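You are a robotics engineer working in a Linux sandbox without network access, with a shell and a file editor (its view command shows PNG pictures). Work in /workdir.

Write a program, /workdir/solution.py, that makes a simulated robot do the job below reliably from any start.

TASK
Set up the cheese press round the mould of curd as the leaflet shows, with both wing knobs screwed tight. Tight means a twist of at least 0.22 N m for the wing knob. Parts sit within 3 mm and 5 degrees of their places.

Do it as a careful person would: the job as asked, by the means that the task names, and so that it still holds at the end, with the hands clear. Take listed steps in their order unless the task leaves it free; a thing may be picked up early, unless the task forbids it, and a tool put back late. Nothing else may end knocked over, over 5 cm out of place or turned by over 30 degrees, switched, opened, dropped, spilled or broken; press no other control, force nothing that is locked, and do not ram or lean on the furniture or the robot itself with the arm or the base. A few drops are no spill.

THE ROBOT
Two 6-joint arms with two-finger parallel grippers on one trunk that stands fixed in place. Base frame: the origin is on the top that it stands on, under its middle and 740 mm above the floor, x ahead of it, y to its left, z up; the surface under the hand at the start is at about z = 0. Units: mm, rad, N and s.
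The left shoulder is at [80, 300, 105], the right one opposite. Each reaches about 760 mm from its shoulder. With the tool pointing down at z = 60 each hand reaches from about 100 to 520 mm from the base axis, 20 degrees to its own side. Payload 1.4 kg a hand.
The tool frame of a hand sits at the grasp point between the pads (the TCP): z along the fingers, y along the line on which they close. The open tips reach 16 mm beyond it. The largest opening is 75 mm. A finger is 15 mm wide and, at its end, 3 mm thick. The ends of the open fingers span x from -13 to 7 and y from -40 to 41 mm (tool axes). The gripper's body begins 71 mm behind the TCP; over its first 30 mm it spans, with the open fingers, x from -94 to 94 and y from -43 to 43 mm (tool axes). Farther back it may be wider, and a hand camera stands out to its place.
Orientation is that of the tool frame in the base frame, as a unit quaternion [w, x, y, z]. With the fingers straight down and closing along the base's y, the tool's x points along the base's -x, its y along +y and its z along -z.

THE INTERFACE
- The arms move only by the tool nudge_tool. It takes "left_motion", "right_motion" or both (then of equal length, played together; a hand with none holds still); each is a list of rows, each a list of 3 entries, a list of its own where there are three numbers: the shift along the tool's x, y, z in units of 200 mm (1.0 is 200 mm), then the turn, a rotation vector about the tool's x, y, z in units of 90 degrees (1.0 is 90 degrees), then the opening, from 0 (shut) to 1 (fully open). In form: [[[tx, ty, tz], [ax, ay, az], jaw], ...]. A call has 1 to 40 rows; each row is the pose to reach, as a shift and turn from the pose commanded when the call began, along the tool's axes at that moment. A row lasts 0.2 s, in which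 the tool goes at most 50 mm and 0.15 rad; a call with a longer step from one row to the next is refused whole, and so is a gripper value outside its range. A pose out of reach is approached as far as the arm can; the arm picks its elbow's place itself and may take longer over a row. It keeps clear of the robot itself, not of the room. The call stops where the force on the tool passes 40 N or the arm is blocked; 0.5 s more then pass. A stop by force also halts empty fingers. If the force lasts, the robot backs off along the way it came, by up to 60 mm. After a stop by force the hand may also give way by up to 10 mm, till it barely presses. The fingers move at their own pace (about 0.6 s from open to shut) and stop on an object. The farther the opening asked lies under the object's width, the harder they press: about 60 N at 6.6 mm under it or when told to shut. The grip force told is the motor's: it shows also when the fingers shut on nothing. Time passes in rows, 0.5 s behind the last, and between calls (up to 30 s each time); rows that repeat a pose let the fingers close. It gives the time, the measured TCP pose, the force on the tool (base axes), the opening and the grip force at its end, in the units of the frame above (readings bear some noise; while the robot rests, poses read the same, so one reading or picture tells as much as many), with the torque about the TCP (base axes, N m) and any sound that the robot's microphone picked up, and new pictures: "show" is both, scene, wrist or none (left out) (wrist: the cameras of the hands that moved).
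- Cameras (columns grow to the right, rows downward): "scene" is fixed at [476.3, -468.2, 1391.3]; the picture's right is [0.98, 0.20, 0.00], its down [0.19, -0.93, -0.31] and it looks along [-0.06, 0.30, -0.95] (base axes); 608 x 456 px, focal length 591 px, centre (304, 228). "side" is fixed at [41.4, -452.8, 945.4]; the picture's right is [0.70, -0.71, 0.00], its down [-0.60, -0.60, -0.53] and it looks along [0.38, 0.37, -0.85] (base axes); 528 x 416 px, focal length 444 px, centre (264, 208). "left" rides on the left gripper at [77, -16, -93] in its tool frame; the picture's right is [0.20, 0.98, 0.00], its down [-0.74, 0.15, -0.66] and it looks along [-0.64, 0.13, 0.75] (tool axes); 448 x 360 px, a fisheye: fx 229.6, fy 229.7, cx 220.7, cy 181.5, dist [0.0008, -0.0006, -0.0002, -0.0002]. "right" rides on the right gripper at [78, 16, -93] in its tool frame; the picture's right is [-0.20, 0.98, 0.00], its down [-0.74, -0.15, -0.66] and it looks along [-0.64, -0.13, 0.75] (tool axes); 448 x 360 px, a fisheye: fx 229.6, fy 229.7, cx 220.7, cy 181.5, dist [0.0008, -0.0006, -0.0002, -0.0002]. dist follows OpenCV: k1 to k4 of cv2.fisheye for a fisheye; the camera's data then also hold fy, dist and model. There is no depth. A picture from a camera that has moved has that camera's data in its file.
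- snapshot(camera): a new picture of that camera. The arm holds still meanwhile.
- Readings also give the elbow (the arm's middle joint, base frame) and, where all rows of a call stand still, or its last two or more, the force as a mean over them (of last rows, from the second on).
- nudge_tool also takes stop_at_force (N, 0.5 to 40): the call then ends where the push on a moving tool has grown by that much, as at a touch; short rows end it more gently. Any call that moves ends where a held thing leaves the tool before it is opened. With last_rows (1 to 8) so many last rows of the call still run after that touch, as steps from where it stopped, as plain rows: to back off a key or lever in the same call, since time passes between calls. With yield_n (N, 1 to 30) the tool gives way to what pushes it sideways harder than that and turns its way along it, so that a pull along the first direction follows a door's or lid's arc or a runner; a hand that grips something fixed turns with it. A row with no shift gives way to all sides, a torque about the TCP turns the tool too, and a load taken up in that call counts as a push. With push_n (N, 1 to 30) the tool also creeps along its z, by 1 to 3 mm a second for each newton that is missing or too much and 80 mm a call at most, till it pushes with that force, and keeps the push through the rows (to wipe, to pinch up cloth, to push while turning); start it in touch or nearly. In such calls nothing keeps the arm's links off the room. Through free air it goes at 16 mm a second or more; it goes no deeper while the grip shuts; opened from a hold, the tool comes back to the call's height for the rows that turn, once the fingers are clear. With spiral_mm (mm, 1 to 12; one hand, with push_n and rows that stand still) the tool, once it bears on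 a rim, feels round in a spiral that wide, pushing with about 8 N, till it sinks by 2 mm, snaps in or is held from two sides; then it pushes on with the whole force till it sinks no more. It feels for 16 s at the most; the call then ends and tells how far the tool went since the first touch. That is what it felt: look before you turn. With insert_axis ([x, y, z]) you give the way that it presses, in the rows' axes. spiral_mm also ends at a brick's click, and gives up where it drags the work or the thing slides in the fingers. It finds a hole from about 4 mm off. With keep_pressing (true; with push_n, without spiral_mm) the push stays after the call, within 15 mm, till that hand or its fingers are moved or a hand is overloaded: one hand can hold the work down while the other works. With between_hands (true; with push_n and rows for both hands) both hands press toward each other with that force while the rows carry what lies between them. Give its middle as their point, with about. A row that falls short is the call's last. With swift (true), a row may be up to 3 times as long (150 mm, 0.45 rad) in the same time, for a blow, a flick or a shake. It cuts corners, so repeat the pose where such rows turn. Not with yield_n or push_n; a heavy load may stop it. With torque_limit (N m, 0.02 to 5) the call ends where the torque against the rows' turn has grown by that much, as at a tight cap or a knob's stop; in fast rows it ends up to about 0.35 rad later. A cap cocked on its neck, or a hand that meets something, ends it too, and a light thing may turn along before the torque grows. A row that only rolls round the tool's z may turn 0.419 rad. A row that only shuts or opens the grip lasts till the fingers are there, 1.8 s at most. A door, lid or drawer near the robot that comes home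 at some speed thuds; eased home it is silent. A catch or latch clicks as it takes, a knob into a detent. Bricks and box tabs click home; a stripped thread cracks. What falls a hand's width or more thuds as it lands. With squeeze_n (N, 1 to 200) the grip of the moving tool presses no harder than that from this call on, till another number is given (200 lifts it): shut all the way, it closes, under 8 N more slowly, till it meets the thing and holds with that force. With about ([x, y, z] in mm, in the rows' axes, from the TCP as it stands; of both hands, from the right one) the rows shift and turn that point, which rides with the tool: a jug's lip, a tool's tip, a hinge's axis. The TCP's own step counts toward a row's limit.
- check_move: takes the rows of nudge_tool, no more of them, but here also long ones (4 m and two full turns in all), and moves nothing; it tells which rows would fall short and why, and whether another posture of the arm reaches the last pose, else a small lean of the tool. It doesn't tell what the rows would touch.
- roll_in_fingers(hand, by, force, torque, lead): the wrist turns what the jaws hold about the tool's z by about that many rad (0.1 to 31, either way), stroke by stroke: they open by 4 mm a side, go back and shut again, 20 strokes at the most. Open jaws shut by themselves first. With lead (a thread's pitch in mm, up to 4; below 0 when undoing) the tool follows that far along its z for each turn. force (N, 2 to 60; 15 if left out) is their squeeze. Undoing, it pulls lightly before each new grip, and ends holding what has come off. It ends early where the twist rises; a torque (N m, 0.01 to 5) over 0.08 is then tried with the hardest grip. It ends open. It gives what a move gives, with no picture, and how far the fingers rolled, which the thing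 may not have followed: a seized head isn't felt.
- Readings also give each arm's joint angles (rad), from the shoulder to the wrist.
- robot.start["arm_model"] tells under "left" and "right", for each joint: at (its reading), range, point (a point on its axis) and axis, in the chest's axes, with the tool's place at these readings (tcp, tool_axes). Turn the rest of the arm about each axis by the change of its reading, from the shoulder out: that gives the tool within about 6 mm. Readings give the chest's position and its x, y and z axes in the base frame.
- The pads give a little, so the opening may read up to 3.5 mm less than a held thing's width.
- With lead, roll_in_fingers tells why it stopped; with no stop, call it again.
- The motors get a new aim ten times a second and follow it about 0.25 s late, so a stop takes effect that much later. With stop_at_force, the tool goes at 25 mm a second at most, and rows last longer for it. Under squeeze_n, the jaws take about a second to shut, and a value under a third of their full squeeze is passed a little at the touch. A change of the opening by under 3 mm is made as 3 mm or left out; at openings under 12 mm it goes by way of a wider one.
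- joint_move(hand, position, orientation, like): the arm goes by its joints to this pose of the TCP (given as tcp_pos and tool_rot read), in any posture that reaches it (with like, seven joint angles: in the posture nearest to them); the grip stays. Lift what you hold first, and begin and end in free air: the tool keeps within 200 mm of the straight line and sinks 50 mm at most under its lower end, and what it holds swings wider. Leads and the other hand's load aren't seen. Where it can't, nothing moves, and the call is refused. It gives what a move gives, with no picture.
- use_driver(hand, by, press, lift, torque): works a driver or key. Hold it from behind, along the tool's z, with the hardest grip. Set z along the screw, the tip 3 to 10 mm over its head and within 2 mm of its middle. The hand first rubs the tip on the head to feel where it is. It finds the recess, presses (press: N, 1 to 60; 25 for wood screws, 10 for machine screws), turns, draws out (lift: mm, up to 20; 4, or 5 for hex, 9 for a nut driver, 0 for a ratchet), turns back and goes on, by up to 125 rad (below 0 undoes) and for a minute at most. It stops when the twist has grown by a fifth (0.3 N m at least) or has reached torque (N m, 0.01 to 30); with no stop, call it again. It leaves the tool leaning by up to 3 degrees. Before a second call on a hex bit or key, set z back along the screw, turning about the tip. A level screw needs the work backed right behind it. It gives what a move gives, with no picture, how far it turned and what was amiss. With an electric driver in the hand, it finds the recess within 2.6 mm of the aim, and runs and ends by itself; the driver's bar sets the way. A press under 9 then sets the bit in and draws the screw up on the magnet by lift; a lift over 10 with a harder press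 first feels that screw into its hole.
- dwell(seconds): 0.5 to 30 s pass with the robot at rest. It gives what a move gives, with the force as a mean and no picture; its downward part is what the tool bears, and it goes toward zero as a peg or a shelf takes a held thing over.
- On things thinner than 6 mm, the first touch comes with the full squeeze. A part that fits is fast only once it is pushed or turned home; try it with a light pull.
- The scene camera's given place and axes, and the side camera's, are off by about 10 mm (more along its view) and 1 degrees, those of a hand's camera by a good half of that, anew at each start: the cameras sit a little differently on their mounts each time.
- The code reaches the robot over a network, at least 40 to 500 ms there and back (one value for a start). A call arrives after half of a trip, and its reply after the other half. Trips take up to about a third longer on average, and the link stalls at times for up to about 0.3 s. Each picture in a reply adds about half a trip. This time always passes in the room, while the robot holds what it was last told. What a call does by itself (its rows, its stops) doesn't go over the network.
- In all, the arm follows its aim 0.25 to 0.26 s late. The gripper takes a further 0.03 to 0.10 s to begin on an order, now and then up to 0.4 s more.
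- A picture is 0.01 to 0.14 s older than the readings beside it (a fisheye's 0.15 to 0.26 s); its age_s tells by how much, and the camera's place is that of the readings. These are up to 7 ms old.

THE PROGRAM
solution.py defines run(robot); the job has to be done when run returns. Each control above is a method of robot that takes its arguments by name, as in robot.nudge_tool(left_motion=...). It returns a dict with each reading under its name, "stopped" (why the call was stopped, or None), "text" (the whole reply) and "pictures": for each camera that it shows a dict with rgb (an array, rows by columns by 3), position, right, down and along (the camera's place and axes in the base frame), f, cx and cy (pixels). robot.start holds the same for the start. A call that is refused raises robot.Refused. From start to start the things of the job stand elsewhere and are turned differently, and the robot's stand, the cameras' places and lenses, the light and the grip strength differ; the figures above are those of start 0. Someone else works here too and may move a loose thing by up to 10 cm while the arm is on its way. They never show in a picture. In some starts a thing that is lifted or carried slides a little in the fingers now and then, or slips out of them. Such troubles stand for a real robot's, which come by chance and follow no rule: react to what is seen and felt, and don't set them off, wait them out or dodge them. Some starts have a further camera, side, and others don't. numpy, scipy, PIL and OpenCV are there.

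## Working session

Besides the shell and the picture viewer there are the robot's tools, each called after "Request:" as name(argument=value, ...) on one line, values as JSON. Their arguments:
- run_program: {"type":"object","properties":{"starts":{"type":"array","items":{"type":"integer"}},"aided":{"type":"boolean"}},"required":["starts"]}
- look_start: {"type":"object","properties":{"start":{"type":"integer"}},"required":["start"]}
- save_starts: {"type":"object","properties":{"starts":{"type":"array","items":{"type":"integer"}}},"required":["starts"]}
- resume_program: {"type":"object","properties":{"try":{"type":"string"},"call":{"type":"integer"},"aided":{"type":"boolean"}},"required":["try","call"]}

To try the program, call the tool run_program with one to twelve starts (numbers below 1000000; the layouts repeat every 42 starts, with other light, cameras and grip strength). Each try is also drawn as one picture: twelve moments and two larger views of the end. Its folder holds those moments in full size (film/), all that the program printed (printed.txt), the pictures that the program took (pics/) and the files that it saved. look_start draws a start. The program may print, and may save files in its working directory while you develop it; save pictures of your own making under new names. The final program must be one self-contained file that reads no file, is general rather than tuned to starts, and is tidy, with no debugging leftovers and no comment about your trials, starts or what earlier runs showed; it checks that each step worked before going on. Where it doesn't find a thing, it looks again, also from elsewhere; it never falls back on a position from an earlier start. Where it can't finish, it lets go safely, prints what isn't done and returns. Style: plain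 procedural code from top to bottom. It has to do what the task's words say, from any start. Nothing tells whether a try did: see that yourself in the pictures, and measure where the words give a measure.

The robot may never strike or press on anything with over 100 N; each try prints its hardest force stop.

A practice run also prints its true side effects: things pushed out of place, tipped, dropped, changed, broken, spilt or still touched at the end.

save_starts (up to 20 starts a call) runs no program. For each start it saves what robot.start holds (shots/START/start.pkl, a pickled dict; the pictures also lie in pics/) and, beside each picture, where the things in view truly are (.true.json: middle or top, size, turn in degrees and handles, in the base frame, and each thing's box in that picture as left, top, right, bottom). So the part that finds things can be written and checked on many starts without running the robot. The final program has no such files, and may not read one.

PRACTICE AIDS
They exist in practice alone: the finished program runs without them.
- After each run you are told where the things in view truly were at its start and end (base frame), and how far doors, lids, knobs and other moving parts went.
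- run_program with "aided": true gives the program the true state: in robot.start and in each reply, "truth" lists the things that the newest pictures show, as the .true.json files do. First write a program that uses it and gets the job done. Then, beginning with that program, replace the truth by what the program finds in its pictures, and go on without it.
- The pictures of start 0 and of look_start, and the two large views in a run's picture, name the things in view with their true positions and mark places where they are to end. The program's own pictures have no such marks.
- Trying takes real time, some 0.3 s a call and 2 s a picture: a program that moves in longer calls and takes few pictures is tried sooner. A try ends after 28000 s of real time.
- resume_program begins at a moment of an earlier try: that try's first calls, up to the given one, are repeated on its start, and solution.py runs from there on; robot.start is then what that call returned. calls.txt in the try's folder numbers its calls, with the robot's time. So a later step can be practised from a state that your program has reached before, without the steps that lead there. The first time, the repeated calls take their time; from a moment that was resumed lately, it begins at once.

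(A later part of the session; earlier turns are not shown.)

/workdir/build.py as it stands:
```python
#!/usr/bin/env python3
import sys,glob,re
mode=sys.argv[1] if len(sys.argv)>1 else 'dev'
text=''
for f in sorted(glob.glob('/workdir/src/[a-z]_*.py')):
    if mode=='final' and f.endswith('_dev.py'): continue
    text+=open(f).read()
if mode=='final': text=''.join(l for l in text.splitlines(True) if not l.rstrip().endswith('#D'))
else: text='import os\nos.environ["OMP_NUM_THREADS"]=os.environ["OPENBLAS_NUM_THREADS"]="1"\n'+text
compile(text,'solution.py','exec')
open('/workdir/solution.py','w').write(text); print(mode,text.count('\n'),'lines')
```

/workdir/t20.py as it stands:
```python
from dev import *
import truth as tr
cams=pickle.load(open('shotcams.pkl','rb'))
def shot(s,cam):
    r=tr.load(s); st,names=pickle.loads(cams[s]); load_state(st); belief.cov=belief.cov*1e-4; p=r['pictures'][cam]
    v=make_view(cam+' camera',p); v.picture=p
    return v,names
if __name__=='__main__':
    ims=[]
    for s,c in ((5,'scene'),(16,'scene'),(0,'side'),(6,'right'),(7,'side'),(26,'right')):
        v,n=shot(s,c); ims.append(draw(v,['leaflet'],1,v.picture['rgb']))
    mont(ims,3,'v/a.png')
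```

```bash
cd /workdir && cat src/h_look.py && cat t28.py | head -40
```

```text
# ---------------------------------------------------------------- looking

SEEN = 0.3


def take_view(camera):
    picture = link.robot.snapshot(camera=camera)["pictures"][camera]
    if camera + " camera" not in frames:
        left, _, right = np.linalg.svd(np.array([picture["right"], picture["down"], picture["along"]]).T)
        put(camera + " camera", pose(left @ right, picture["position"]), (12, 20, 1.2 * DEG, 1.2 * DEG))
    view = make_view(camera + " camera", picture)
    view.witness = (camera, link.reply["clock"]) if camera in SIDE else camera
    view.picture = picture  #D
    return view


def doubt(name):
    """The standard error of a thing's own place."""
    block = frames[name].block
    return np.sqrt(belief.cov[block[:3], block[:3]].max())


def shaken(name, mm):
    """Allows for a thing having shifted by about that much on what it stands on."""
    shape = MODELS[frames[name].kind]
    upright = abs(world(name)[2, 2]) > 0.9
    loosen(name, mm, 0.1 * mm, 0.0, 0.0 if frames[name].kind in ROUND and upright else min(mm / shape.radius, 0.2))


def rest_at(name, T, mm, parent=None, height=0.3, lean=0.2 * DEG):
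    """Takes a thing to stand at the pose T, give or take so many mm."""
    put(name, T, (0, height, lean, 0), parent, kind_of(name))
    shaken(name, mm)


def slid(name, mm):
    """Allows for a held thing having slid and swivelled between the pads."""
    frame = frames[name]
    swivel = min(mm * 1.2 * DEG, 8 * DEG)
    back = inv(frame.T)
    turn = np.vstack([np.cross(back[:3, 3], back[:3, :3].T).T, back[:3, :3]])
    ways = np.hstack([np.vstack([back[:3, :3], np.zeros((3, 3))]) * [mm, 0.2 * mm, mm], turn * [0.4 * swivel, swivel, 0.4 * swivel]])
    if frame.kind in ROUND:
        ways[5] = 0
    belief.cov[np.ix_(frame.block, frame.block)] += ways @ ways.T


def shown(view, name):
    """Whether enough of a thing is in the view to judge it."""
    shape = MODELS[frames[name].kind]
    size = shape.radius * view.f / norm(middle_of(name) - world(view.camera)[:3, 3])
    return size > 5 and len(outline(view, name).points) > max(12, 1.0 * min(size, 60))


def match_among(view, name, guesses):
    """Fits a thing from the likeliest of several poses, of which the first is favoured, and keeps the best fit."""
    frame, rated = frames[name], []
    for k, T in enumerate(guesses):
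        frame.T = inv(world(frame.parent)) @ T
        edges = outline(view, name, 1.5)
        if len(edges.points) >= 6:
            pixels, normals, _, weights = linearise(edges)
            rated.append((map_scores(view, pixels, normals, weights) + (k == 0), k))
    frame.T = inv(world(frame.parent)) @ guesses[0]
    before, best = remember(), (0.0, remember())
    for _, k in sorted(rated, reverse=True)[:5]:
        frame.T = inv(world(frame.parent)) @ guesses[k]
        best = max(best, (match(view, [name]) + 0.04 * (k == 0), remember()), key=lambda item: item[0])
        restore(before)
    restore(best[1])


def match_together(view, names):
    """Fits a view to these things, leaving out those that don't agree with it, and returns the others."""
    before = remember()
    match(view, names)
    good = [name for name in names if agreement(outline(view, name)) >= SEEN]
    if len(good) < len(names):
        restore(before)
        match(view, good)
    return good


def line_up(view, camera, names):
    """Fits a view to the things in it; if many don't agree, tries again, allowing for a larger error of the camera."""
    before = remember()
    good = match_together(view, names)
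    if len(good) < 0.7 * len(names):
        first = remember()
        restore(before)
        if camera in SIDE:
            lose_posture(camera, 5)
        else:
            loosen(view.camera, 8, 12, 0.8 * DEG, 0.8 * DEG)
        again = match_together(view, names)
        note("  lined up anew", len(good), len(again), "of", len(names))  #D
        if len(again) > max(len(good), 1) or ("base" in again and "base" not in good):
            return again
        restore(first)
    return good


def look(camera, *wanted, guesses=None):
    """Takes a picture and corrects the filter by it. Returns how well each thing that should show agrees with it.
    `guesses` are motions, in the room's axes, that the first wanted thing may have made."""
    view = link.view = take_view(camera)
    unsure = wanted[0] if guesses is not None else None
    if unsure:
        guesses = inv(world(frames[unsure].parent)) @ guesses @ world(unsure)
    eye = world(view.camera)[:3, 3]
    for name in things():
        shaken(name, 0.1)
    if camera in SIDE and arms[camera].gap > 30 and not arms[camera].held and doubt(view.camera) > 0.35:
        match(view, fingers(camera), SEEN)
    held = [arm.held for arm in arms.values() if arm.held]
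    if camera in SIDE and arms[camera].held:
        match(view, [arms[camera].held], SEEN)
    around = sorted(things(), key=lambda name: norm(middle_of(name) - eye) - 2 * MODELS[frames[name].kind].radius)
    around = [name for name in around if name != "leaflet" and shown(view, name)]
    around = [name for k, name in enumerate(around) if k < 9 or name in wanted]
    around = [name for name in around if name != unsure]
    known = line_up(view, camera, [name for name in around if doubt(name) < 1.6] or around)
    for name in around:
        if name not in known or doubt(name) > 1:
            match(view, [name], SEEN + 0.05)
    if unsure:
        match_among(view, unsure, world(frames[unsure].parent) @ guesses)
        around.append(unsure)
    for hand in SIDE:
        if hand != camera and norm(world(hand)[:3, 3] - eye) < 420:
            match(view, fingers(hand) + [name for name in held if name == arms[hand].held], SEEN)
    found = {name: agreement(outline(view, name)) for name in around + [name for name in held if shown(view, name)]}
    trace_view(view, found, wanted)  #D
    return found


def sight(hand, name):
    if look(hand, name).get(name, 0) < SEEN:
        raise Setback(f"the {name} isn't where it was")


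PARKED = {hand: pose(rz(65 * DEG * side), arm_foot(hand)) @ pose(ry(-20 * DEG) @ DOWN, (230, 0, 240)) for hand, side in SIDE.items()}


def park(hand):
    if way_length(world(hand), PARKED[hand]) > 40:
        travel(hand, PARKED[hand])


def room_beside(hand, qs, other_poses):
    """The clearance of these joint readings, with the other tool where it is and at each of the given poses."""
    other, balls = arms[OTHER[hand]], carried_balls(hand, 75)
    room, now = clearance(hand, qs, balls, limit=60), other.q
    for T in other_poses:
        other.q = joints_for(OTHER[hand], T)
        locate_hand(OTHER[hand])
        room = np.minimum(room, clearance(hand, qs, balls[:1], things(), limit=60))
    other.q = now
    locate_hand(OTHER[hand])
    return room


def viewpoints(hand, points, distance, steepness, across=None, other_poses=()):
    """Tool poses from which the hand's camera sees the points, the best first: near to the given distance and
    steepness, and if possible square to the direction `across`."""
    random, n, target = np.random.default_rng(2), 4000, np.mean(points, 0)
    bearing = heading(target - arm_foot(hand)) + random.uniform(-1.7, 1.7, n)
    steep, far = np.clip(steepness + random.normal(size=n) * 0.3, 0.1, 1.5), distance * np.exp(random.uniform(-0.1, 0.8, n))
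    ray = np.column_stack([np.cos(bearing) * np.cos(steep), np.sin(bearing) * np.cos(steep), -np.sin(steep)])
    angles = np.column_stack([bearing + np.pi / 2, np.pi / 2 + steep, random.normal(size=n) * 0.6, -random.uniform(15, 27, n) * DEG])
    R = Rotation.from_euler("ZXZ", angles[:, :3]).as_matrix() @ Rotation.from_euler("x", angles[:, 3:]).as_matrix()
    T = np.tile(np.eye(4), (n, 1, 1))
    T[:, :3, :3], T[:, :3, 3] = R, target - ray * far[:, None]
    T = T @ inv(frames[hand + " camera"].T)
    qs = joints_for(hand, T)
    cost = 2 * np.log(far / distance) + (steep - steepness) ** 2 + 0.15 * angles[:, 2] ** 2
    if across is not None:
        cost += 2.5 * (np.cos(bearing - heading(across))) ** 2
    best = [k for k in np.argsort(cost) if joint_room(qs[k]) > 0.12 and T[k, 2, 3] > 70 and abs(T[k, 2, 1]) < 0.85][:150]
    best = [k for k, room in zip(best, room_beside(hand, qs[best], other_poses) if best else []) if room > 32][:40]
    own = [hand] + fingers(hand)
    for k in best:
        cost[k] += 4 * hidden(target - ray[k] * far[k], np.array(points), own, [OTHER[hand]]).mean()
    return [T[k] for k in sorted(best, key=lambda k: cost[k])]


def go_and_see(hand, points, distance, steepness, across=None, other_poses=()):
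    """Takes the hand to where its camera sees the points; tells whether there is such a place."""
    for T in viewpoints(hand, points, distance, steepness, across, other_poses)[:3]:
        try:
            travel(hand, T, 75)
            return True
        except Setback:
            continue
    return False


def go_to_see(points, distance, steepness, across=None):
    """Takes the handier hand to where its camera sees the points and returns it, or None if neither gets there."""
    for hand in sorted(SIDE, key=lambda hand: norm(np.mean(points, 0) - arm_foot(hand))):
        park(OTHER[hand])
        if go_and_see(hand, points, distance, steepness, across):
            return hand
    return None


# ---------------------------------------------------------------- searching

PATROL = np.array([(x, y, 0.0) for x in (380, 200, 560) for y in (0, 250, -250, 480, -480)])


def find_leaflet(view):
    """Fits the leaflet by itself, as its few long edges could mislead the filter, and keeps the best fit of all views."""
    leaflet = frames["leaflet"]
    fits = [(link.leaflet_fit, world("leaflet"), leaflet.parent)]
    for _, _, T in sightings(view, "leaflet")[:6]:
        rating = try_pose(view, "leaflet", T) * colour_fit(view, "leaflet")[1]
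        fits.append((rating, world("leaflet"), None if view.fisheye else view.camera))
    link.leaflet_fit, T, parent = max(fits, key=lambda fit: fit[0])
    put("leaflet", T, (0, 0, 0, 0), parent, "leaflet" if link.leaflet_fit > 0.15 else None)


def find_rest(view):
    """Seeks the bars' rest, which they mostly hide, to either side under the metal bar."""
    bar, fits = world("metal_bar"), []
    for side in (-33, 33):
        put("rest", pose(rz(heading(bar[:3, 0])), (*bar[:2, 3], 0)) @ shift(0, side, 0), (2, 0.3, 0, 1 * DEG), None, "rest")
        before = remember()
        fits.append((match(view, ["rest"]), world("rest")))
        restore(before)
    fit, T = max(fits, key=lambda item: item[0])
    note("rest", [round(f, 2) for f, _ in fits])  #D
    if fit > 0.45:
        rest_at("rest", T, 3)
    else:
        forget("rest")


def search(camera, names):
    """Checks these things against a new picture, forgets those that it belies, and seeks those that are missing."""
    seen = look(camera, *names)
    for name in set(names) & set(seen):
        colour, in_sight = colour_fit(link.view, name)
        ray, witnesses = apply(inv(world(link.view.camera)), middle_of(name)), frames[name].witnesses
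        fair = in_sight > 0.7 and (camera not in SIDE or (norm(ray) < 400 and angle_between(ray, UP) < 40 * DEG))
        if in_sight > 0.4 and seen[name] * colour > 0.9 * LIKELY.get(kind_of(name), 0.45):
            witnesses.add(link.view.witness)
        elif fair and seen[name] * colour < (0.28 if len(witnesses) < 2 else 0.12):
            note("  forgot", name, round(seen[name], 2), round(colour, 2), round(in_sight, 2))  #D
            forget(name)
    discover(link.view, [name for name in names if name not in things() and name != "leaflet"])
    if "leaflet" in names:
        find_leaflet(link.view)
    if "metal_bar" in names and "metal_bar" in things() and "rest" not in things() and shown(link.view, "metal_bar"):
        find_rest(link.view)
    note("search", camera, "unsure", [n for n in names if len(frames[n].witnesses) == 1], "missing", [n for n in names if n not in things()]); trace_view(link.view, {}, ())  #D


def find(names):
    """Seeks things with every camera, then from close by, till each has been seen from two places."""
    for camera in link.cameras + list(SIDE):
        search(camera, names)
    for hand in SIDE:
        park(hand)
    for camera in link.cameras:
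        search(camera, names)
    visited = []
    for _ in range(len(names) + len(PATROL) + 3):
        known = things()
        places = [middle_of(name) for name in names if name in known and len(frames[name].witnesses) < 2 and name != "leaflet"]
        places += [middle_of(part) for stand, part in (("rest", "metal_bar"), ("board", "washer 1")) if part in names and part in known and stand not in known]
        if set(names) - set(known) - {"board"}:
            places += list(PATROL)
        places = [place for place in places if all(norm(place - other) > 50 for other in visited)]
        if not places:
            break
        visited.append(places[0])
        hand = go_to_see(places[:1], 250, 1.2)
        if hand:
            search(hand, names)


def find_press():
    """Looks from above whether the press still stands where it did, and follows it if it doesn't."""
    for camera in link.cameras:
        shaken("base", 3)
        if look(camera, "base").get("base", 1) < SEEN:
            loosen("base", 40, 0, 0, 8 * DEG)
            match(link.view, [name for name in things() if "base" in chain(name)], SEEN)


def aim_spout(view, reach):
    """Turns the dish by up to so many degrees, till its spout fits a view. Tells whether the view shows that well enough."""
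    sides = SPOUT.edges[(SPOUT.edges[:, 1] < -62) & (np.abs(SPOUT.edges[:, 4]) > 0.9)]
    angles = np.arange(-reach, reach, 0.2) * DEG
    T = inv(world(view.camera)) @ world("dish") @ np.array([pose(rz(angle)) for angle in angles])
    pixels = project(view, carry(T, sides))
    normals = (project(view, carry(T, sides[:, :3] + sides[:, 3:6])) - pixels)[..., ::-1] * [1, -1]
    spots = project(view, carry(T, np.array([(x, y, 17.7) for y in (-68, -71, -74, -86) for x in (-6, -2, 2, 6)])))
    colour = cv2.remap(colour_map(view, "dish"), spots.astype(np.float32), None, cv2.INTER_LINEAR) @ np.repeat([1, 1, 1, -2.5], 4) / 12
    values = maximum_filter1d(map_values(view, pixels, normals), 5, axis=0)
    scores = np.sqrt(np.prod([np.maximum(values[:, sides[:, 0] * side > 0].mean(1), 0) for side in (-1, 1)], 0))
    best = (scores * (0.3 + colour)).argmax()
    weights = np.maximum(scores - 0.8 * scores[best], 0) * (np.abs(angles - angles[best]) < 3 * DEG) + 1e-9
    askance = abs(unit(apply(T[best], SPOUT.middle)) @ T[best, :3, 0])
    view.spout = (scores[best], askance, weights @ angles / weights.sum() / DEG, colour[best]); note("spout", np.array(view.spout))  #D
    if scores[best] < 0.47 or colour[best] < 0.25 or askance > 0.55:
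        return False
    frames["dish"].T = frames["dish"].T @ pose(rz(weights @ angles / weights.sum()))
    return True


def see_spout():
    """Looks down on the dish from close by, to learn which way its spout points."""
    for steepness in (1.4, 1.1, 1.5):
        hand = go_to_see(apply(world("dish"), turns(8)[:, :3, 0] * 70 + 20 * UP), 260 - 50 * steepness, steepness)
        if hand:
            shaken("dish", 1)
            sight(hand, "dish")
            if (frames["dish"].parent and aim_spout(link.view, 20)) or aim_spout(link.view, 180):
                return
    raise Setback("the dish's spout isn't seen")
from t24 import *
ALL=["base","leaflet","board",*PARTS]
class Fake:
    def __init__(s,r): s.r=r
    def snapshot(s,camera): return dict(pictures={camera:s.r['pictures'][camera]})
def start(s):
    r=tr.load(s); clear(); link.robot=Fake(r); link.reply=r; link.leaflet_fit=0
    for h in SIDE: add_hand(h,read_q(r,h),75.)
    for n in ALL: forget(n)
    return r
def rate(s):
    T=tr.truth(s); res={}
    for n in things():
        d=judge(kind_of(n),world(n),T); res[n]=d
    return res
if __name__=='__main__':
  ss=tr.starts()[int(sys.argv[1])::int(sys.argv[2])] if len(sys.argv)>2 else [int(a) for a in sys.argv[1].split(',')]
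  for s in ss:
    r=start(s); t0=time.time()
    for cam in os.environ.get('CAMS','scene,side,left,right').split(','):
        search(cam,ALL)
        if os.environ.get('V'): print(cam,{n:(round(d),len(frames[n].witnesses)) for n,d in rate(s).items()})
    res=rate(s); med=np.median([d for d in res.values() if d>=0])
    print(s,f'{time.time()-t0:.0f}s med {med:.0f}','bad',{n:(round(d),len(frames[n].witnesses)) for n,d in res.items() if d>med+9},'once',[n for n in things() if len(frames[n].witnesses)<2 and res[n]<=med+9],'none',[n for n in ALL if n not in things()],flush=True)
```

```bash
cd /workdir && cat src/j_steps.py
```

```text
# ---------------------------------------------------------------- taking a part

def level_off(name, eye):
    """Takes a part that is seen to lie nearly flat on the top or on its stand to lie exactly so."""
    T, kind = world(name), kind_of(name)
    if angle_between(T[:3, 2], UP) < 2.5 * DEG:
        T[:3, :3] = turn_onto(T[:3, 2], UP) @ T[:3, :3]
    elif kind.endswith("bar"):
        return
    misses = np.array(LEVELS.get(kind, (0,))) - apply(T, MODELS[kind].corners)[:, 2].min()
    miss, ray = misses[np.abs(misses).argmin()], middle_of(name) - eye
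    if abs(miss) < 3.5:
        rest_at(name, shift(*ray * miss / min(ray[2], -0.5 * norm(ray))) @ T, 1.5)


def grip_part(name, plan):
    """Brings the open fingers round a part, guided by the hand's camera, and shuts them on it."""
    hand, grip, arm = plan.hand, plan.grasp, arms[plan.hand]
    if not np.isfinite(plan.cost):
        raise Setback(f"there is no way to take the {name}")
    park(OTHER[hand])
    lean = 2 * DEG if name.endswith("bar") or frames[name].parent else 0.2 * DEG
    rest_at(name, world(name) @ plan.symmetry, 3, frames[name].parent, 2.5 if kind_of(name) in LEVELS else 0.3, lean)
    expected = world(name)

    def tool(back):
        return world(name) @ grip.T @ shift(0, 0, -back)

    standoffs = np.array([shift(0, 0, up) @ tool(back) for back, up in ((85, 25), (80, 0), (60, 0))])
    qs = joints_for(hand, standoffs)
    good = joint_room(qs) > 0.05
    good[good] = clearance(hand, qs[good], hand_balls(hand, 75)) > 15
    travel(hand, standoffs[np.r_[good[:-1], True].argmax()], max(opening_for(grip.width), 50))
    sight(hand, name)
    if way_length(expected, world(name)) > 40:
        raise Setback(f"the {name} has moved")
    level_off(name, world(hand + " camera")[:3, 3])
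    glide(hand, tool(28), 20, jaws=opening_for(grip.width) / 75)
    sight(hand, name)
    glide(hand, tool(12), 8)
    settle(hand, tool(12), 1.5, tries=2)
    glide(hand, tool(0), 6)
    settle(hand, tool(0), 1.0, tries=2)
    set_jaws(hand, 0)
    if arm.gap > grip.width + 3:
        set_jaws(hand, opening_for(grip.width))
        glide(hand, shift(0, 0, 2.5) @ world(hand), 2)
        set_jaws(hand, 0)
    note("closed", name, round(arm.gap, 1), (inv(grip.T) @ inv(world(name)) @ world(hand))[:3, 3])  #D
    if abs(arm.gap - grip.width + 1) > 4:
        let_go(hand, opening_for(grip.width))
        shaken(name, 6)
        raise Setback(f"the fingers didn't close on the {name}")
    grasped = inv(world(name)) @ world(hand)
    across = grip.T[:3, 1]
    grasped[:3, :3] = turn_onto(grasped[:3, 1], across) @ grasped[:3, :3]
    grasped[:3, 3] -= across * (across @ (grasped[:3, 3] - grip.T[:3, 3]))
    put(name, world(hand) @ inv(grasped), (0.2, 0.2, 0, 0), hand, kind_of(name))
    slid(name, 2.0)
    arm.held, arm.weight, arm.held_gap, arm.width = name, WEIGHT[frames[name].kind], arm.gap, grip.width


def holds(hand):
    arm = arms[hand]
    return arm.gap > max(0.95 * arm.held_gap - 2.5, 0.5)


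def check_hold(hand):
    if not holds(hand):
        raise Setback(f"the {arms[hand].held} has slipped out")


def lift(hand, height):
    glide(hand, shift(0, 0, height) @ world(hand), 8)
    check_hold(hand)


def let_go(hand, opening, parent=None):
    """Opens the fingers and draws them back."""
    arm, name = arms[hand], arms[hand].held
    if name:
        rest_at(name, world(name), 1.5, parent, 1.5, 1 * DEG)
        arm.held = None
        drive(hand, [arm.q], learn=False)
    set_jaws(hand, opening)
    glide(hand, stand_off(hand, world(hand), [(45, 0), (32, 0), (28, 10), (15, 20), (0, 22), (12, 0)]), 14)


# ---------------------------------------------------------------- putting a part in its seat

def seat_pose(seat, way, height=None):
    """The part's pose over its seat, upright and turned the given way, with its foot at that height."""
    guide = world(seat.guide)
    place = apply(guide, np.array([seat.x, 0, seat.guide_z]))
    return pose(rz(heading(guide[:3, 0])), (*place[:2], seat.height() if height is None else height)) @ way


def make_seat(kind, guide, guide_z, support, support_z, x=0.0, drops=(0,)):
    """A seat: the part goes in at the height `guide_z` of its guide and comes to rest at `support_z` on its support."""
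    ways, costs = turns(2 if kind in ("dish", "wooden_bar", "metal_bar") else 24), 0.0
    if kind == "dish":
        outward = -(world(guide) @ ways)[:, 0, 1]
        costs = np.where(outward > 0.5, np.inf, 0)
    leans = dict(washer=(0, 6, 12, 17), spring=(0, 3)).get(kind, (0,))
    return Record(guide=guide, guide_z=guide_z, x=x, drops=drops,
                  ways=np.array([way @ pose(ry(-lean * DEG)) for lean in leans for way in ways]),
                  way_costs=np.concatenate([costs + np.full(len(ways), 0.12 * lean) for lean in leans]),
                  entry=lambda: world(guide)[2, 3] + guide_z, height=lambda: world(support)[2, 3] + support_z)


def second_eye(hand, mouths, poses):
    """Brings the other hand's camera to see the mouths of a seat from the side. Returns the cameras to go by."""
    targets = [mouth + [x, y, 6] for mouth in mouths for x, y in ((-16, 0), (16, 0), (0, -16), (0, 16))]
    across = mouths.mean(0) - world(hand + " camera")[:3, 3]
    return [OTHER[hand], hand] if go_and_see(OTHER[hand], targets, 200, 0.5, across, poses) else [hand]


def lower_into(hand, name, seat, enter):
    """Brings the held part over its seat, lines it up by sight, and lowers it into the mouth. Returns the tool's pose for
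    each height of the part, the height over the seat at which the part is to be let go, and the cameras that watch it."""
    arm, kind = arms[hand], frames[name].kind
    slid(name, 1.0)
    look(hand, name)
    cost, way, drop = (v[0] for v in place_costs(hand, name, seat, inv(frames[name].T)[None], [arm.width], True))
    note("place", name, "cost", round(cost, 2), "drop", drop)  #D
    if not np.isfinite(cost):
        raise Setback(f"the {name} can't be put in as it is held")

    def tool(height):
        return seat_pose(seat, seat.ways[way], height) @ inv(frames[name].T)

    def holes():
        return apply(frames[name].T, np.array([[-ROD_X, 0, 0], [ROD_X, 0, 0]]) if kind.endswith("bar") else np.zeros((1, 3)))

    travel(hand, tool(seat.entry() + 20))
    check_hold(hand)
    slid(name, 2.0)
    look(hand, name)
    cameras = [hand]
    for attempt in range(6 if kind == "knob" else 4):
        if attempt == (0 if kind in ("knob", "pin") else 1):
            cameras = second_eye(hand, apply(tool(seat.entry()), holes()), [tool(seat.entry()), tool(seat.height() + drop)])
        glide(hand, tool(seat.entry() + 10), 8)
        for _ in range(4):
            seen = [look(camera, name, seat.guide).get(seat.guide, SEEN) for camera in cameras]
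            if max(seen) < 0.6 * SEEN:
                raise Setback("the press isn't where it was")
            off = settle(hand, tool(seat.entry() + 6), 2.5, holes(), tries=0)
            settle(hand, tool(seat.entry() + 6), 0.6, holes())
            note("lined up", round(off, 1), (apply(world(hand), holes()) - apply(tool(seat.entry()), holes())).round(1).tolist()); dev_rel(name)  #D
            if off < 2.5:
                break
        check_hold(hand)
        if enter(hand, name, tool, holes(), seat):
            return tool, drop, cameras
        glide(hand, tool(seat.entry() + 12), 6)
        slid(name, 2.0)
        shaken("base", 1.5)
        lose_posture(hand)
    raise Setback(f"the {name} doesn't go in")


def feel_in(hand, name, tool, holes, seat, radii=(2.0, 3.5, 5.0, 6.5)):
    """Lowers the part on to the mouth of its seat and, if it stays there, rubs it round till it sinks in."""
    arm, entry = arms[hand], seat.entry()
    depth = min(8.0, entry - seat.height())

    def sunk():
        note("sunk", (apply(world(hand), holes) - apply(tool(entry), holes)).round(1).tolist(), link.reply[hand + "_contact_force"])  #D
        return (apply(tool(entry), holes) - apply(world(hand), holes))[:, 2]

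    glide(hand, tool(entry + 2), 3)
    settle(hand, tool(entry + 2), 0.6, holes, tries=2)
    glide(hand, tool(entry - max(depth, 6)), 2.5, learn=False)
    depths = first = sunk()
    for radius in (*radii, None):
        if depths.min() > 0.55 * depth or (depths - first).min() > 4.5:
            return True
        steps = np.arange(20)
        sway = (radius or 0) * np.minimum(1, np.minimum(steps + 1, 19 - steps) / 4) * np.exp(1j * steps * np.pi / 4)
        press = give(hand, arm.q, -1.5 * UP, holes[depths.argmin()])
        if np.ptp(depths) > 4.5:
            pivot = apply(world(hand), holes[depths.argmax()])
            level = shift(*(pivot - apply(tool(entry - 3), holes[depths.argmax()]))[:2], 0) @ tool(entry - 3)
            path = [about(pivot, 0.6 * off.imag / ROD_X) @ level for off in sway]
        else:
            path = [shift(off.real, off.imag, 0) @ tool(entry - 3) for off in sway]
        if radius:
            drive(hand, joints_for(hand, np.array(path)), press, learn=False)
            depths = sunk()
    return False


def slide_down(hand, name, tool, goal):
    """Lowers a part along its guide, giving way sideways. Where it sticks, it is eased up and rocked on down."""
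    def level(height, rock=0.0):
        ideal, now = tool(height) @ frames[name].T, world(name)
        turn = rz(rotvec(now[:3, :3] @ ideal[:3, :3].T)[2])
        return pose(turn @ ideal[:3, :3] @ ry(rock), (*now[:2, 3], height)) @ inv(frames[name].T)

    stuck = 0
    while world(name)[2, 3] > goal + 4 and stuck < 5:
        height = world(name)[2, 3]
        aim = max(goal, height - 14)
        glide(hand, level(aim), 5, learn=False)
        note("down", round(world(name)[2, 3] - aim, 1), "lean", round(angle_between(world(name)[:3, 2], (tool(0) @ frames[name].T)[:3, 2]) / DEG, 1), link.reply[hand + "_contact_force"])  #D
        if world(name)[2, 3] > max(aim + 0.55 * (height - aim), goal + 4):
            stuck += 1
            slid(name, 1.5)
            look(hand, name)
            height = world(name)[2, 3] + 3
            glide(hand, level(height), 3, learn=False)
            rocking = [level(max(goal, height - 1.3 * k), 2 * DEG * np.sin(k * np.pi / 2)) for k in range(1, 13)]
            drive(hand, joints_for(hand, np.array(rocking)), learn=False)
    return level


def true_up(hand, name, seat, tool, height, cameras):
    """Where its seat leaves a part some play, brings it by sight to the press's middle, upright and rightly turned."""
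    marks = np.array(dict(dish=[(-60, 0, 0), (60, 0, 0)], pin=[(0, 0, 0), (0, 0, 76)]).get(name, [(0, 0, 0)]), float)
    for _ in range(4 if len(marks) > 1 else 1):
        slid(name, 0.7)
        for camera in cameras:
            look(camera, name, seat.guide)
            if name == "dish":
                aim_spout(link.view, 12)
        inward = (apply(world("base"), height * UP) - seat_pose(seat, np.eye(4))[:3, 3])[:2] * (name != "pin")
        goal = shift(*inward * min(1, 1.5 / (norm(inward) + 1e-6)), 0) @ tool(height)
        note("true up", (apply(world(name), marks) - apply(goal @ frames[name].T, marks)).round(1).tolist())  #D
        if settle(hand, goal, 0.8, apply(frames[name].T, marks), tries=0) < 0.8:
            break
        settle(hand, goal, 0.5, apply(frames[name].T, marks))


def see_seated(cameras, name, seat):
    """Looks how a part has come to rest, be it in its seat or caught on the way down."""
    middle, bar = world(name)[:3, 3], name.endswith("bar")
    guesses = [shift(*middle + up * UP) @ pose(rot(world(name)[:3, 1] * lean * DEG)) @ shift(*-middle)
               for up in np.arange(0, seat.entry() - middle[2] + 5, 4) for lean in ((0, -3, 3, -6, 6) if bar else (0,))]
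    seen = [look(cameras[-1], name, guesses=np.array(guesses or [np.eye(4)]))[name]]
    seen += [look(camera, name).get(name, 0) for camera in cameras[:-1]]
    note("placed", name, "seen", np.array(seen), (inv(world("base")) @ world(name))[:3, 3], "high", round(world(name)[2, 3] - seat.height(), 1), "lean", round(angle_between(world(name)[:3, 2], UP) / DEG, 1))  #D
    return max(seen) >= SEEN


def set_home(hand, name, seat, tool, drop, cameras):
    """Slides the held part from the mouth of its seat on down, lets it go, and tells whether it is then seen there."""
    arm = arms[hand]
    level = slide_down(hand, name, tool, seat.height() + drop + 2)
    if seat.guide_z < ROD_TOP:
        true_up(hand, name, seat, tool, seat.height() + drop + 2, cameras)
    arm.weight *= 0.5
    glide(hand, level(seat.height() + drop - 2 * (drop == 0)), 2, learn=False)
    note("seated", (world(hand) - tool(seat.height()))[:3, 3], link.reply[hand + "_contact_force"])  #D
    yaw = heading((world(name) @ inv(seat_pose(seat, np.eye(4))))[:3, 0])
    let_go(hand, opening_for(arm.width) - 6, "base")
    rest_at(name, seat_pose(seat, pose(rz(yaw))), 1.5, "base", 1.5, (3 if name == "pin" else 1) * DEG)
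    shaken("base", 1.0)
    return see_seated(cameras, name, seat)


def on_guide(name, seat):
    """Whether a part is in the mouth of its seat, or lower down in it."""
    if frames[name].kind is None:
        return False
    off = world(name)[:3, 3] - seat_pose(seat, np.eye(4))[:3, 3]
    return norm(off[:2]) < 7 and -12 < off[2] < max(seat.entry() - seat.height() - 2, 3.5) and world(name)[2, 2] > 0.96


def misfit(name, seat):
    """How far a part is from its place, as a share of what is good enough to leave."""
    T, ideal = world(name), seat_pose(seat, np.eye(4))
    sideways = norm((apply(T, HEIGHT[kind_of(name)] / 2 * UP) - ideal[:3, 3])[:2]) * (seat.guide_z < ROD_TOP)
    turn = abs(wrap(heading(T[:3, 0]) - heading(ideal[:3, 0]), np.pi)) * (name == "dish")
    note("misfit", round(sideways, 1), round(T[2, 3] - ideal[2, 3], 1), round(angle_between(T[:3, 2], UP) / DEG, 1), round(turn / DEG, 1))  #D
    return max(sideways / 2.3, (T[2, 3] - ideal[2, 3]) / 2.8, angle_between(T[:3, 2], UP) / (3.2 * DEG), turn / (2.6 * DEG))


def see_from_side(name, seat):
    """Looks at a part in the press once more, square to the last line of sight."""
    hand = go_to_see([middle_of(name) + HEIGHT[kind_of(name)] / 2 * UP], 170, 0.6, middle_of(name) - world(link.view.camera)[:3, 3])
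    shaken(name, 0.5)
    if hand and not see_seated([hand], name, seat):
        forget(name)
        raise Setback(f"the {name} isn't seen in its seat")


def adjust(name, seat):
    """Grips a part that sits badly, eases it up and sets it home again."""
    plan = plan_grasp(name)
    hand = plan.hand
    grip_part(name, plan)
    lift(hand, 3)
    turn = heading(world(name)[:3, 0]) - heading(world(seat.guide)[:3, 0])
    way = pose(rz(turn if kind_of(name) in ROUND else turn - wrap(turn, np.pi)))

    def tool(height):
        return seat_pose(seat, way, height) @ inv(frames[name].T)

    drop = min(seat.drops, key=lambda drop: strain(hand, tool(seat.height() + drop)[None, None], np.array([plan.grasp.width]), -6, [name], bold=True)[0] + 0.05 * drop)
    cameras = second_eye(hand, seat_pose(seat, way, seat.entry())[None, :3, 3], [world(hand)]) if name == "pin" else [hand]
    return set_home(hand, name, seat, tool, drop, cameras)


def make_sure(name, seat, seen):
    """Checks that a part sits well, looking again where in doubt, and corrects it if it doesn't."""
    for attempt in range(4):
        if name == "dish":
            see_spout()
        elif not seen or misfit(name, seat) > 1 or (name == "pin" and misfit(name, seat) > 0.6):
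            see_from_side(name, seat)
        if misfit(name, seat) < 1 + 0.1 * attempt:
            return rest_at(name, pose(rz(heading(world(name)[:3, 0])), (*world(name)[:2, 3], seat.height())), 0.6, "base")
        if attempt == 3 or not on_guide(name, seat):
            break
        seen = adjust(name, seat)
    raise Setback(f"the {name} doesn't sit well")


# ---------------------------------------------------------------- fetching a part, and setting it aside

def set_down(hand, name, where):
    def tool(up):
        return shift(0, 0, up) @ where @ inv(frames[name].T)

    look(hand, name)
    travel(hand, tool(30))
    check_hold(hand)
    look(hand, name)
    glide(hand, tool(6), 8)
    settle(hand, tool(5), 1.5, tries=1)
    glide(hand, tool(-1), 3, learn=False)
    let_go(hand, opening_for(arms[hand].width))
    rest_at(name, where, 4)


def put_aside(hand):
    """Sets the held part down at the handiest free spot."""
    name = arms[hand].held
    for batch in stopovers(name):
        places = np.concatenate([where @ SYMMETRY[kind_of(name)] for where in batch])
        at = places @ inv(frames[name].T)
        costs = strain(hand, np.stack([at, at @ shift(0, 0, -22), shift(0, 0, 30) @ at], 1), np.full(len(at), arms[hand].width), 0, [name], bold=True)
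        if costs.min() < 12:
            return set_down(hand, name, places[costs.argmin()])
    raise Setback(f"there is no room to set the {name} down")


def fetch(name, seat):
    """Takes a part with a grasp that suits its seat, if need be after setting it down elsewhere; returns the hand."""
    if name == "dish":
        see_spout()
    for _ in range(3):
        plan = plan_transfer(name, seat)
        note("plan", name, plan.hand, "cost", round(plan.cost, 2), "tilt", round(np.degrees(np.arccos(-plan.grasp.T[2, 2]))), plan.grasp.T[:3, 3], None if plan.spot is None else plan.spot[:3, 2:].T)  #D
        grip_part(name, plan)
        lift(plan.hand, LIFT.get(kind_of(name), 30))
        if plan.spot is None:
            return plan.hand
        set_down(plan.hand, name, plan.spot)
    raise Setback(f"no grasp of the {name} suits its seat")
```

```bash
cd /workdir && cat src/k_knobs.py; grep -n "def judge" -A14 t24.py
```

```text
# ---------------------------------------------------------------- turning a knob
# The hand can't point down a rod, so it grips the knob at a slant, by the wing tips and by the hub in turn, and swings round it.

PITCH = 1.25
KNOB_OPENING = 66
KNOB_SEAT = 213.0
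TIGHT = 0.5


def see_wings(hand, name):
    """Looks which way a knob's wings stand."""
    loosen(name, 0, 0, 0, 6 * DEG)
    if look(hand, name, guesses=np.array([about(world(name)[:3, 3], a) for a in np.arange(18) * 10 * DEG]))[name] < SEEN:
        raise Setback(f"the {name} isn't seen on its rod")


def arc_pose(name, arc, yaw):
    return pose(rz(yaw), world(name)[:3, 3]) @ arc.grip


def knob_arcs(place, ignore, extra=(), coarse=1):
    """The ranges of heading through which a hand can swing round a knob at that place, for each slant of the hand."""
    arcs, step = [], 4 * DEG
    slants = list(itertools.product(range(45, 91, 5), (0, -10, 10)))[::coarse]
    grips = np.array([grasp((0, 0, 17), 9, tilt, 0, roll=roll).T for tilt, roll in slants])
    for hand in SIDE:
        yaws = heading(place - arm_foot(hand)) + step * np.arange(-17, 18)
        qs = joints_for(hand, np.array([pose(rz(yaw), place) for yaw in yaws]) @ grips[:, None])
        good = (joint_room(qs) > 0.08) & (np.abs(qs[..., 4] - np.pi / 2) < 1.36)
        if good.any():
            good[good] = clearance(hand, qs[good], wary_balls(hand, KNOB_OPENING), ignore, extra, False, 5) > 2.5
        for grip, (tilt, roll), row in zip(grips, slants, good):
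            ends = np.flatnonzero(np.diff(np.r_[0, row, 0])).reshape(-1, 2)
            arcs += [Record(hand=hand, grip=grip, low=yaws[i], high=yaws[j - 1], cost=(0.8 * abs(roll) + 0.1 * abs(tilt - 58)) * DEG)
                     for i, j in ends if j - i > 5]
    return arcs


def best_stroke(wings, arcs, last=None, careful=False):
    """The longest stroke for wings at this heading: its length, its arc and the heading at which it begins. The tips hold
    when they stand somewhat askew to the hand, and fingers that shut on the hub turn the wings in line. A careful stroke
    is shorter and begins in line with the wings."""
    best, stroke = -np.inf, (0.0, None, None)
    for arc, (offset, least, most, gain) in itertools.product(arcs, ((0, -8, 42, 0.5), (90, -22, 22, -0.8))):
        middle = (arc.low + arc.high) / 2 + 15 * DEG
        ideal = middle + wrap(wings + offset * DEG - middle, np.pi)
        yaw = np.clip(ideal, arc.low + 12 * DEG, arc.high)
        change = 0 if last is None or last is arc else 22 * DEG if arc.hand == last.hand else 50 * DEG
        length = min(yaw - arc.low, (60 if careful else 100) * DEG)
        score = length - arc.cost - change + min(gain * (ideal - yaw), ideal - yaw) - careful * (3 if offset else 0.7) * abs(ideal - yaw)
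        if least * DEG <= ideal - yaw <= most * DEG and score > best:
            best, stroke = score, (length, arc, yaw)
    return stroke


def swing(hand, place, start, angle, step, end=None, push=0.0, **options):
    """Swings the tool from the pose `start` round the upright through a place, and returns how far it has turned."""
    end = start if end is None else about(place, -angle) @ end
    qs = joints_for(hand, np.array([about(place, t * angle) @ blend(start, end, t) for t in eased(max(abs(angle), 2.5 * step), step)]))
    if joint_room(qs).min() < -0.02:
        raise Setback(f"the {hand} arm can't reach that far")
    drive(hand, qs, np.array([give(hand, q, -push * UP, apply(inv(start), place)) for q in qs]), learn=False, **options)
    return turned_from(start, hand)


def turned_from(start, hand):
    return rotvec(world(hand)[:3, :3] @ start[:3, :3].T)[2]


def knob_turned(name, angle):
    """Notes that a knob has been turned by that angle, and has moved along its thread."""
    frames[name].T = frames[name].T @ pose(rz(angle), (0, 0, PITCH * angle / (2 * np.pi)))
    loosen(name, 0.05, 0.12, 0, 5 * DEG)
    shaken("base", 0.8)


def room_to_swing(hand, name, place, angle):
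    """How much of this swing round a place the hand can make from where it is."""
    angles = np.linspace(0, angle, 11)[1:]
    qs = joints_for(hand, np.array([about(place, a) @ world(hand) for a in angles]))
    good = joint_room(qs) > 0.02
    good[good] = clearance(hand, qs[good], wary_balls(hand, arms[hand].gap + 10), [name]) > 2
    return angle * good.cumprod().mean()


def catch_thread(hand, name, tool, holes, seat):
    """Sets the held knob on its rod and turns it with a light push. Tells whether it then withstands a light pull."""
    feel_in(hand, name, tool, holes, seat, (2.0, 3.5))
    place = seat_pose(seat, np.eye(4))[:3, 3]
    if room_to_swing(hand, name, place, -30 * DEG) > -20 * DEG:
        swing(hand, place, world(hand), room_to_swing(hand, name, place, 20 * DEG), 4 * DEG)
    turned = swing(hand, place, world(hand), min(room_to_swing(hand, name, place, -40 * DEG), -8 * DEG), 4 * DEG, push=2.5)
    drive(hand, [arms[hand].q], learn=False)
    height = world(name)[2, 3]
    glide(hand, shift(0, 0, 11) @ world(hand), 3, learn=False)
    note("thread started by", round(turned / DEG), "rose", round(world(name)[2, 3] - height, 1), link.reply[hand + "_contact_force"])  #D
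    return world(name)[2, 3] < height + 5


def start_thread(hand, name, seat):
    lower_into(hand, name, seat, catch_thread)
    yaw = heading((world(name) @ inv(seat_pose(seat, np.eye(4))))[:3, 0])
    let_go(hand, 62, "base")
    rest_at(name, seat_pose(seat, pose(rz(yaw))), 0.5, "base", 1.5, 1 * DEG)
    shaken("base", 1.5)
    see_wings(hand, name)
    note("placed", name, (inv(world("base")) @ world(name))[:3, 3])  #D


def swing_to(name, arc, yaw):
    """Swings the open fingers round the knob to a heading on an arc."""
    now, end = world(arc.hand), arc_pose(name, arc, yaw)
    swing(arc.hand, world(name)[:3, 3], now, rotvec(end[:3, :3] @ now[:3, :3].T)[2], 8 * DEG, end)


def beside_knob(name, arc):
    return stand_off(arc.hand, arc_pose(name, arc, (arc.low + arc.high) / 2), [(28, 14), (22, 8), (10, 22), (28, 0), (0, 24), (12, 4)])


def leave_knob(name, arc):
    swing_to(name, arc, (arc.low + arc.high) / 2)
    glide(arc.hand, beside_knob(name, arc), 14)


def reach_knob(name, arc, yaw, last):
    """Brings the open fingers round the knob, at this heading."""
    if last is not arc:
        if last:
            leave_knob(name, last)
        park(OTHER[arc.hand])
        travel(arc.hand, beside_knob(name, arc), KNOB_OPENING)
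        see_wings(arc.hand, name)
        glide(arc.hand, arc_pose(name, arc, (arc.low + arc.high) / 2), 8)
    swing_to(name, arc, yaw)


def grip_knob(name, arc, yaw):
    """Shuts the fingers on the knob, and tells whether they have it by its tips or by its hub."""
    hand, arm = arc.hand, arms[arc.hand]
    settle(hand, arc_pose(name, arc, yaw), 1.2, tries=2)
    set_jaws(hand, 0)
    note("grip", hand, round(arm.gap, 1), "len", round((yaw - arc.low) / DEG), "tilt", round(np.degrees(np.arccos(-arc.grip[2, 2]))), "roll", round(arc.grip[2, 1] / DEG), "askew", round(wrap(heading(world(name)[:3, 0]) - yaw, np.pi / 2) / DEG), "gap", round(world(name)[2, 3] - world(name.replace("knob", "washer"))[2, 3] - HEIGHT["washer"], 1), knob_truth())  #D
    if arm.gap < 24:
        knob_turned(name, wrap(yaw - heading(world(name)[:3, 0]), np.pi))
    return 42 < arm.gap < 52 or 3 < arm.gap < 24


def twist_on(hand, place):
    """The torque with which what the hand grips withstands a clockwise turn round the upright through a place."""
    lever = (world(hand)[:3, 3] - place) / 1000
    return link.reply[hand + "_torque"][2] + np.cross(lever, link.reply[hand + "_contact_force"])[2]


def stroke(name, arc, angle, careful):
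    """Swings the gripped knob clockwise: a small step first, or small steps all the way, feeling the twist after each.
    Returns the angle turned and the twist, which counts as half of tight where the twist has stopped a long swing."""
    hand, start, place, twist = arc.hand, world(arc.hand), world(name)[:3, 3], 0.0
    try:
        for turn in np.arange(3 * DEG, angle if careful else 4 * DEG, 3 * DEG):
            drive(hand, [joints_for(hand, about(place, -turn) @ start)] * 2, learn=False)
            twist = twist_on(hand, place)
            if twist > 0.25: note("   step", round(turn / DEG), round(-turned_from(start, hand) / DEG, 1), round(twist, 2))  #D
            if twist > TIGHT:
                break
        if not careful and twist < TIGHT:
            now = turned_from(start, hand)
            swing(hand, place, about(place, now) @ start, -angle - now, 6 * DEG, torque_limit=0.3)
            twist = twist_on(hand, place)
    except Setback as why:
        note("stop", why)  #D
        twist = 0.6 * TIGHT * ("torque" in str(why))
        arc.cost += 3 * DEG
    turned = -turned_from(start, hand)
    note("turned", round(turned / DEG), round(twist, 2), link.reply[hand + "_torque"], link.reply[hand + "_contact_force"])  #D
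    drive(hand, [arms[hand].q], learn=False)
    knob_turned(name, -turned)
    return turned, twist


def washer_gap(name):
    return world(name)[2, 3] - world(name.replace("knob", "washer"))[2, 3] - HEIGHT["washer"]


def screw_down(name, till_tight):
    """Turns a knob down its rod till it touches its washer, or on till it is tight."""
    arcs, last, total, twist = knob_arcs(world(name)[:3, 3], [name]), None, 0.0, 0.0
    for _ in range(160):
        if twist > TIGHT or (not till_tight and (washer_gap(name) < 0.6 or total > 6.2 * 2 * np.pi)):
            break
        wings, careful = heading(world(name)[:3, 0]), washer_gap(name) < 0.6 or twist > 0.55 * TIGHT
        length, arc, yaw = best_stroke(wings, arcs, last, careful)
        if arc is None:
            raise Setback(f"no hand gets at the wings of the {name}")
        reach_knob(name, arc, yaw, last)
        last = arc
        see_wings(arc.hand, name)
        if abs(wrap(heading(world(name)[:3, 0]) - wings, np.pi)) > 14 * DEG:
            continue
        if grip_knob(name, arc, yaw):
            turned, twist = stroke(name, arc, length, careful)
            total += turned
        set_jaws(arc.hand, KNOB_OPENING)
    note("total", round(total / DEG))  #D
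    if last:
        leave_knob(name, last)
    if twist < TIGHT if till_tight else washer_gap(name) > 2:
        raise Setback(f"the {name} doesn't come tight")


# ---------------------------------------------------------------- drawing the base within reach
# Where a knob would stand too far off to be turned, the base is drawn nearer and turned a little, by its rods.

ROD_GRASPS = np.array([grasp((0, 0, z), 9, tilt, 8).T for z in (75, 95, 115) for tilt in (68, 74, 82, 90)])


def rod_feet(base):
    return apply(base, np.array([[-ROD_X, 0, 0], [ROD_X, 0, 0]]))


def shortest_stroke(base):
    """The shortest stroke that a knob would get, whichever way its wings stood, with the base at that pose."""
    lengths = []
    for x in (-ROD_X, ROD_X):
        press = [("base", base), ("metal_bar", base @ shift(0, 0, 198)), ("wooden_bar", base @ shift(0, 0, 141))]
        press += [("knob", base @ shift(-x, 0, KNOB_SEAT + 3) @ turn) for turn in turns(4)[:2]]
        arcs = knob_arcs(apply(base, np.array([x, 0, KNOB_SEAT + 3])), set(things()) - {"leaflet"}, press, 2)
        lengths += [best_stroke(wings, arcs)[0] for wings in np.arange(0, 90, 5) * DEG]
    return min(lengths)


def dragged(base, rod, place):
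    """The pose of the base after one rod has been dragged to a place and the other has trailed after it."""
    along = unit(place - rod_feet(base)[1 - rod]) * (2 * rod - 1)
    return pose(rz(heading(along)), place - along * ROD_X * (2 * rod - 1))


def room_round(bases):
    """The least distance of the base's plate, at these poses, from the things on the top."""
    rim = MODELS["base"].edges[::4, :3]
    rim = np.vstack([apply(base, rim[rim[:, 2] < 32]) for base in bases])
    return min(solid_distance(solid, apply(inv(world(name)), rim)).min() for name in set(things()) - {"base"} for solid in MODELS[frames[name].kind].solids)


def handier_base():
    """A pose near to the base's own from which both knobs can be turned, or None if it stands well as it is."""
    base = world("base")
    best, goal, near = shortest_stroke(base) / DEG + 6, None, norm(rod_feet(base)).argmin()
    if best > 28:
        return None
    for way, bearing, turn in [(0, 0, -22), (0, 0, 22), *itertools.product((24, 39), range(110, 251, 28), (-22, -11, 0, 11, 22))]:
        T = shift(*rz(bearing * DEG)[:, 0] * way) @ base @ pose(rz(turn * DEG))
        between = dragged(base, near, rod_feet(T)[near])
        room = room_round([blend(base, between, 0.5), between, T]) - min(0, room_round([base]) - 12)
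        bonus = 0.4 * min(room - 25, 0) + 0.1 * (way - 39) * (bearing > 0) - 0.05 * abs(turn)
        if room > 6 and 40 + bonus > best:
            best, goal = max((best, goal), (min(shortest_stroke(T) / DEG, 40) + bonus, T), key=lambda item: item[0])
    return goal


def drag_rod(rod, place):
    """Grips a rod low down and drags it to a place."""
    foot, end = rod_feet(world("base"))[rod], dragged(world("base"), rod, place)
    tools = (shift(*foot) @ turns(36)[:, None] @ ROD_GRASPS).reshape(-1, 1, 4, 4) @ [shift(0, 0, -back) for back in (0, 25, 55)]
    widths = np.full(len(tools), 14.0)
    costs = np.array([strain(hand, tools, widths, 0) + strain(hand, shift(*place - foot) @ tools, widths, 0, ["base"], [("base", end)])
                      + tools[:, 0, 2, 3] / 40 for hand in SIDE])
    if not np.isfinite(costs.min()):
        raise Setback("no hand gets at the rod")
    side, choice = divmod(costs.argmin(), len(tools))
    hand, grip = list(SIDE)[side], inv(world("base")) @ tools[choice, 0]
    note("drag", hand, round(costs.min(), 1), place - foot, "z", round(grip[2, 3]), "tilt", round(np.degrees(np.arccos(-grip[2, 2]))))  #D
    park(OTHER[hand])
    travel(hand, world("base") @ grip @ shift(0, 0, -55), 45)
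    for back in (22, 0):
        sight(hand, "base")
        glide(hand, world("base") @ grip @ shift(0, 0, -back), 10, jaws=32 / 75)
    settle(hand, world("base") @ grip, 1.5, tries=2)
    set_jaws(hand, 0)
    start, foot = world(hand), rod_feet(world("base"))[rod]
    goal, way = shift(*place - foot) @ start, unit(place - foot)
    note("  gap", arms[hand].gap)  #D
    for pull in (3.0, 4.5, 6.0, 7.5, 9.0) if 3 < arms[hand].gap < 10 else ():
        qs = straight(hand, world(hand), goal, 5)
        drive(hand, qs, np.array([give(hand, q, min(pull, 1.5 * k + pull - 1.5) * way, np.zeros(3)) for k, q in enumerate(qs)]), learn=False)
        note("  pull", pull, (world(hand) - goal)[:3, 3], link.reply[hand + "_contact_force"])  #D
        if (goal - world(hand))[:3, 3] @ way < 3:
            break
    foot = (apply(world(hand) @ inv(start), foot + UP * grip[2, 3])) * [1, 1, 0]
    rest_at("base", dragged(world("base"), rod, foot), 4)
    let_go(hand, 45)
    look(hand, "base", guesses=np.array([about(foot, a) for a in np.array([0, -4, 4, -8, 8, -12, 12, -17, 17]) * DEG]))
    sight(hand, "base")
    dev_truth("base")  #D


def draw_base_near(goal):
    note("goal", goal[:3, 3], round(heading(goal[:3, 0]) / DEG)); dev_truth("base")  #D
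    near = norm(rod_feet(goal)).argmin()
    for rod in (near, 1 - near, near):
        if norm(rod_feet(goal) - rod_feet(world("base")))[rod] > 7:
            drag_rod(rod, rod_feet(goal)[rod])
4:def judge(k,T,truth):
5-    c=apply(T,MODELS[k].middle); ts=[t for t in truth if KIND[t['name']]==k]
6-    if not ts: return -1
7-    t=min(ts,key=lambda t:norm(np.array(t['centre'])-c)); P=truth_pose(t); d=apply(P,MODELS[k].middle)-c; e=world(CAM[0])[:3,3]; d=norm(d-(c-e)*d[2]/(c-e)[2]) if CAM[0] else norm(d); d*=0.3 if k=='leaflet' else 1
8-    if k in ROUND: d+=30*(1-abs(P[:3,2]@T[:3,2]))
9-    else: d+=20*abs(wrap(heading(P[:3,0])-heading(T[:3,0]),np.pi if k in TWO_ENDED or k=='knob' else 2*np.pi))+(15*(1-P[:3,2]@T[:3,2]) if k=='knob' else 0)
10-    return d
11-if __name__=='__main__':
12-  R=[]
13-  for s in map(int,sys.argv[1].split(',')):
14-    for cam in sys.argv[2].split(','):
15-        v,names=shot(s,cam); CAM[0]=v.camera; vis={n:colour_fit(v,n)[1] for n in names}; vis={n:a for n,a in vis.items() if shown(v,n)}
16-        for n in names: frames[n].kind=None
17-        t0=time.time(); discover(v,NAMES); dt=time.time()-t0; T=tr.truth(s)
18-        res={n:judge(kind_of(n),world(n),T) for n in things()}
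```

```bash
cd /workdir && ./build.py dev && df -h /workdir | tail -1 && du -sh runs
```

```text
dev 2727 lines
/dev/vda        252G  3.5G   78G   5% /
1.9G	runs
```

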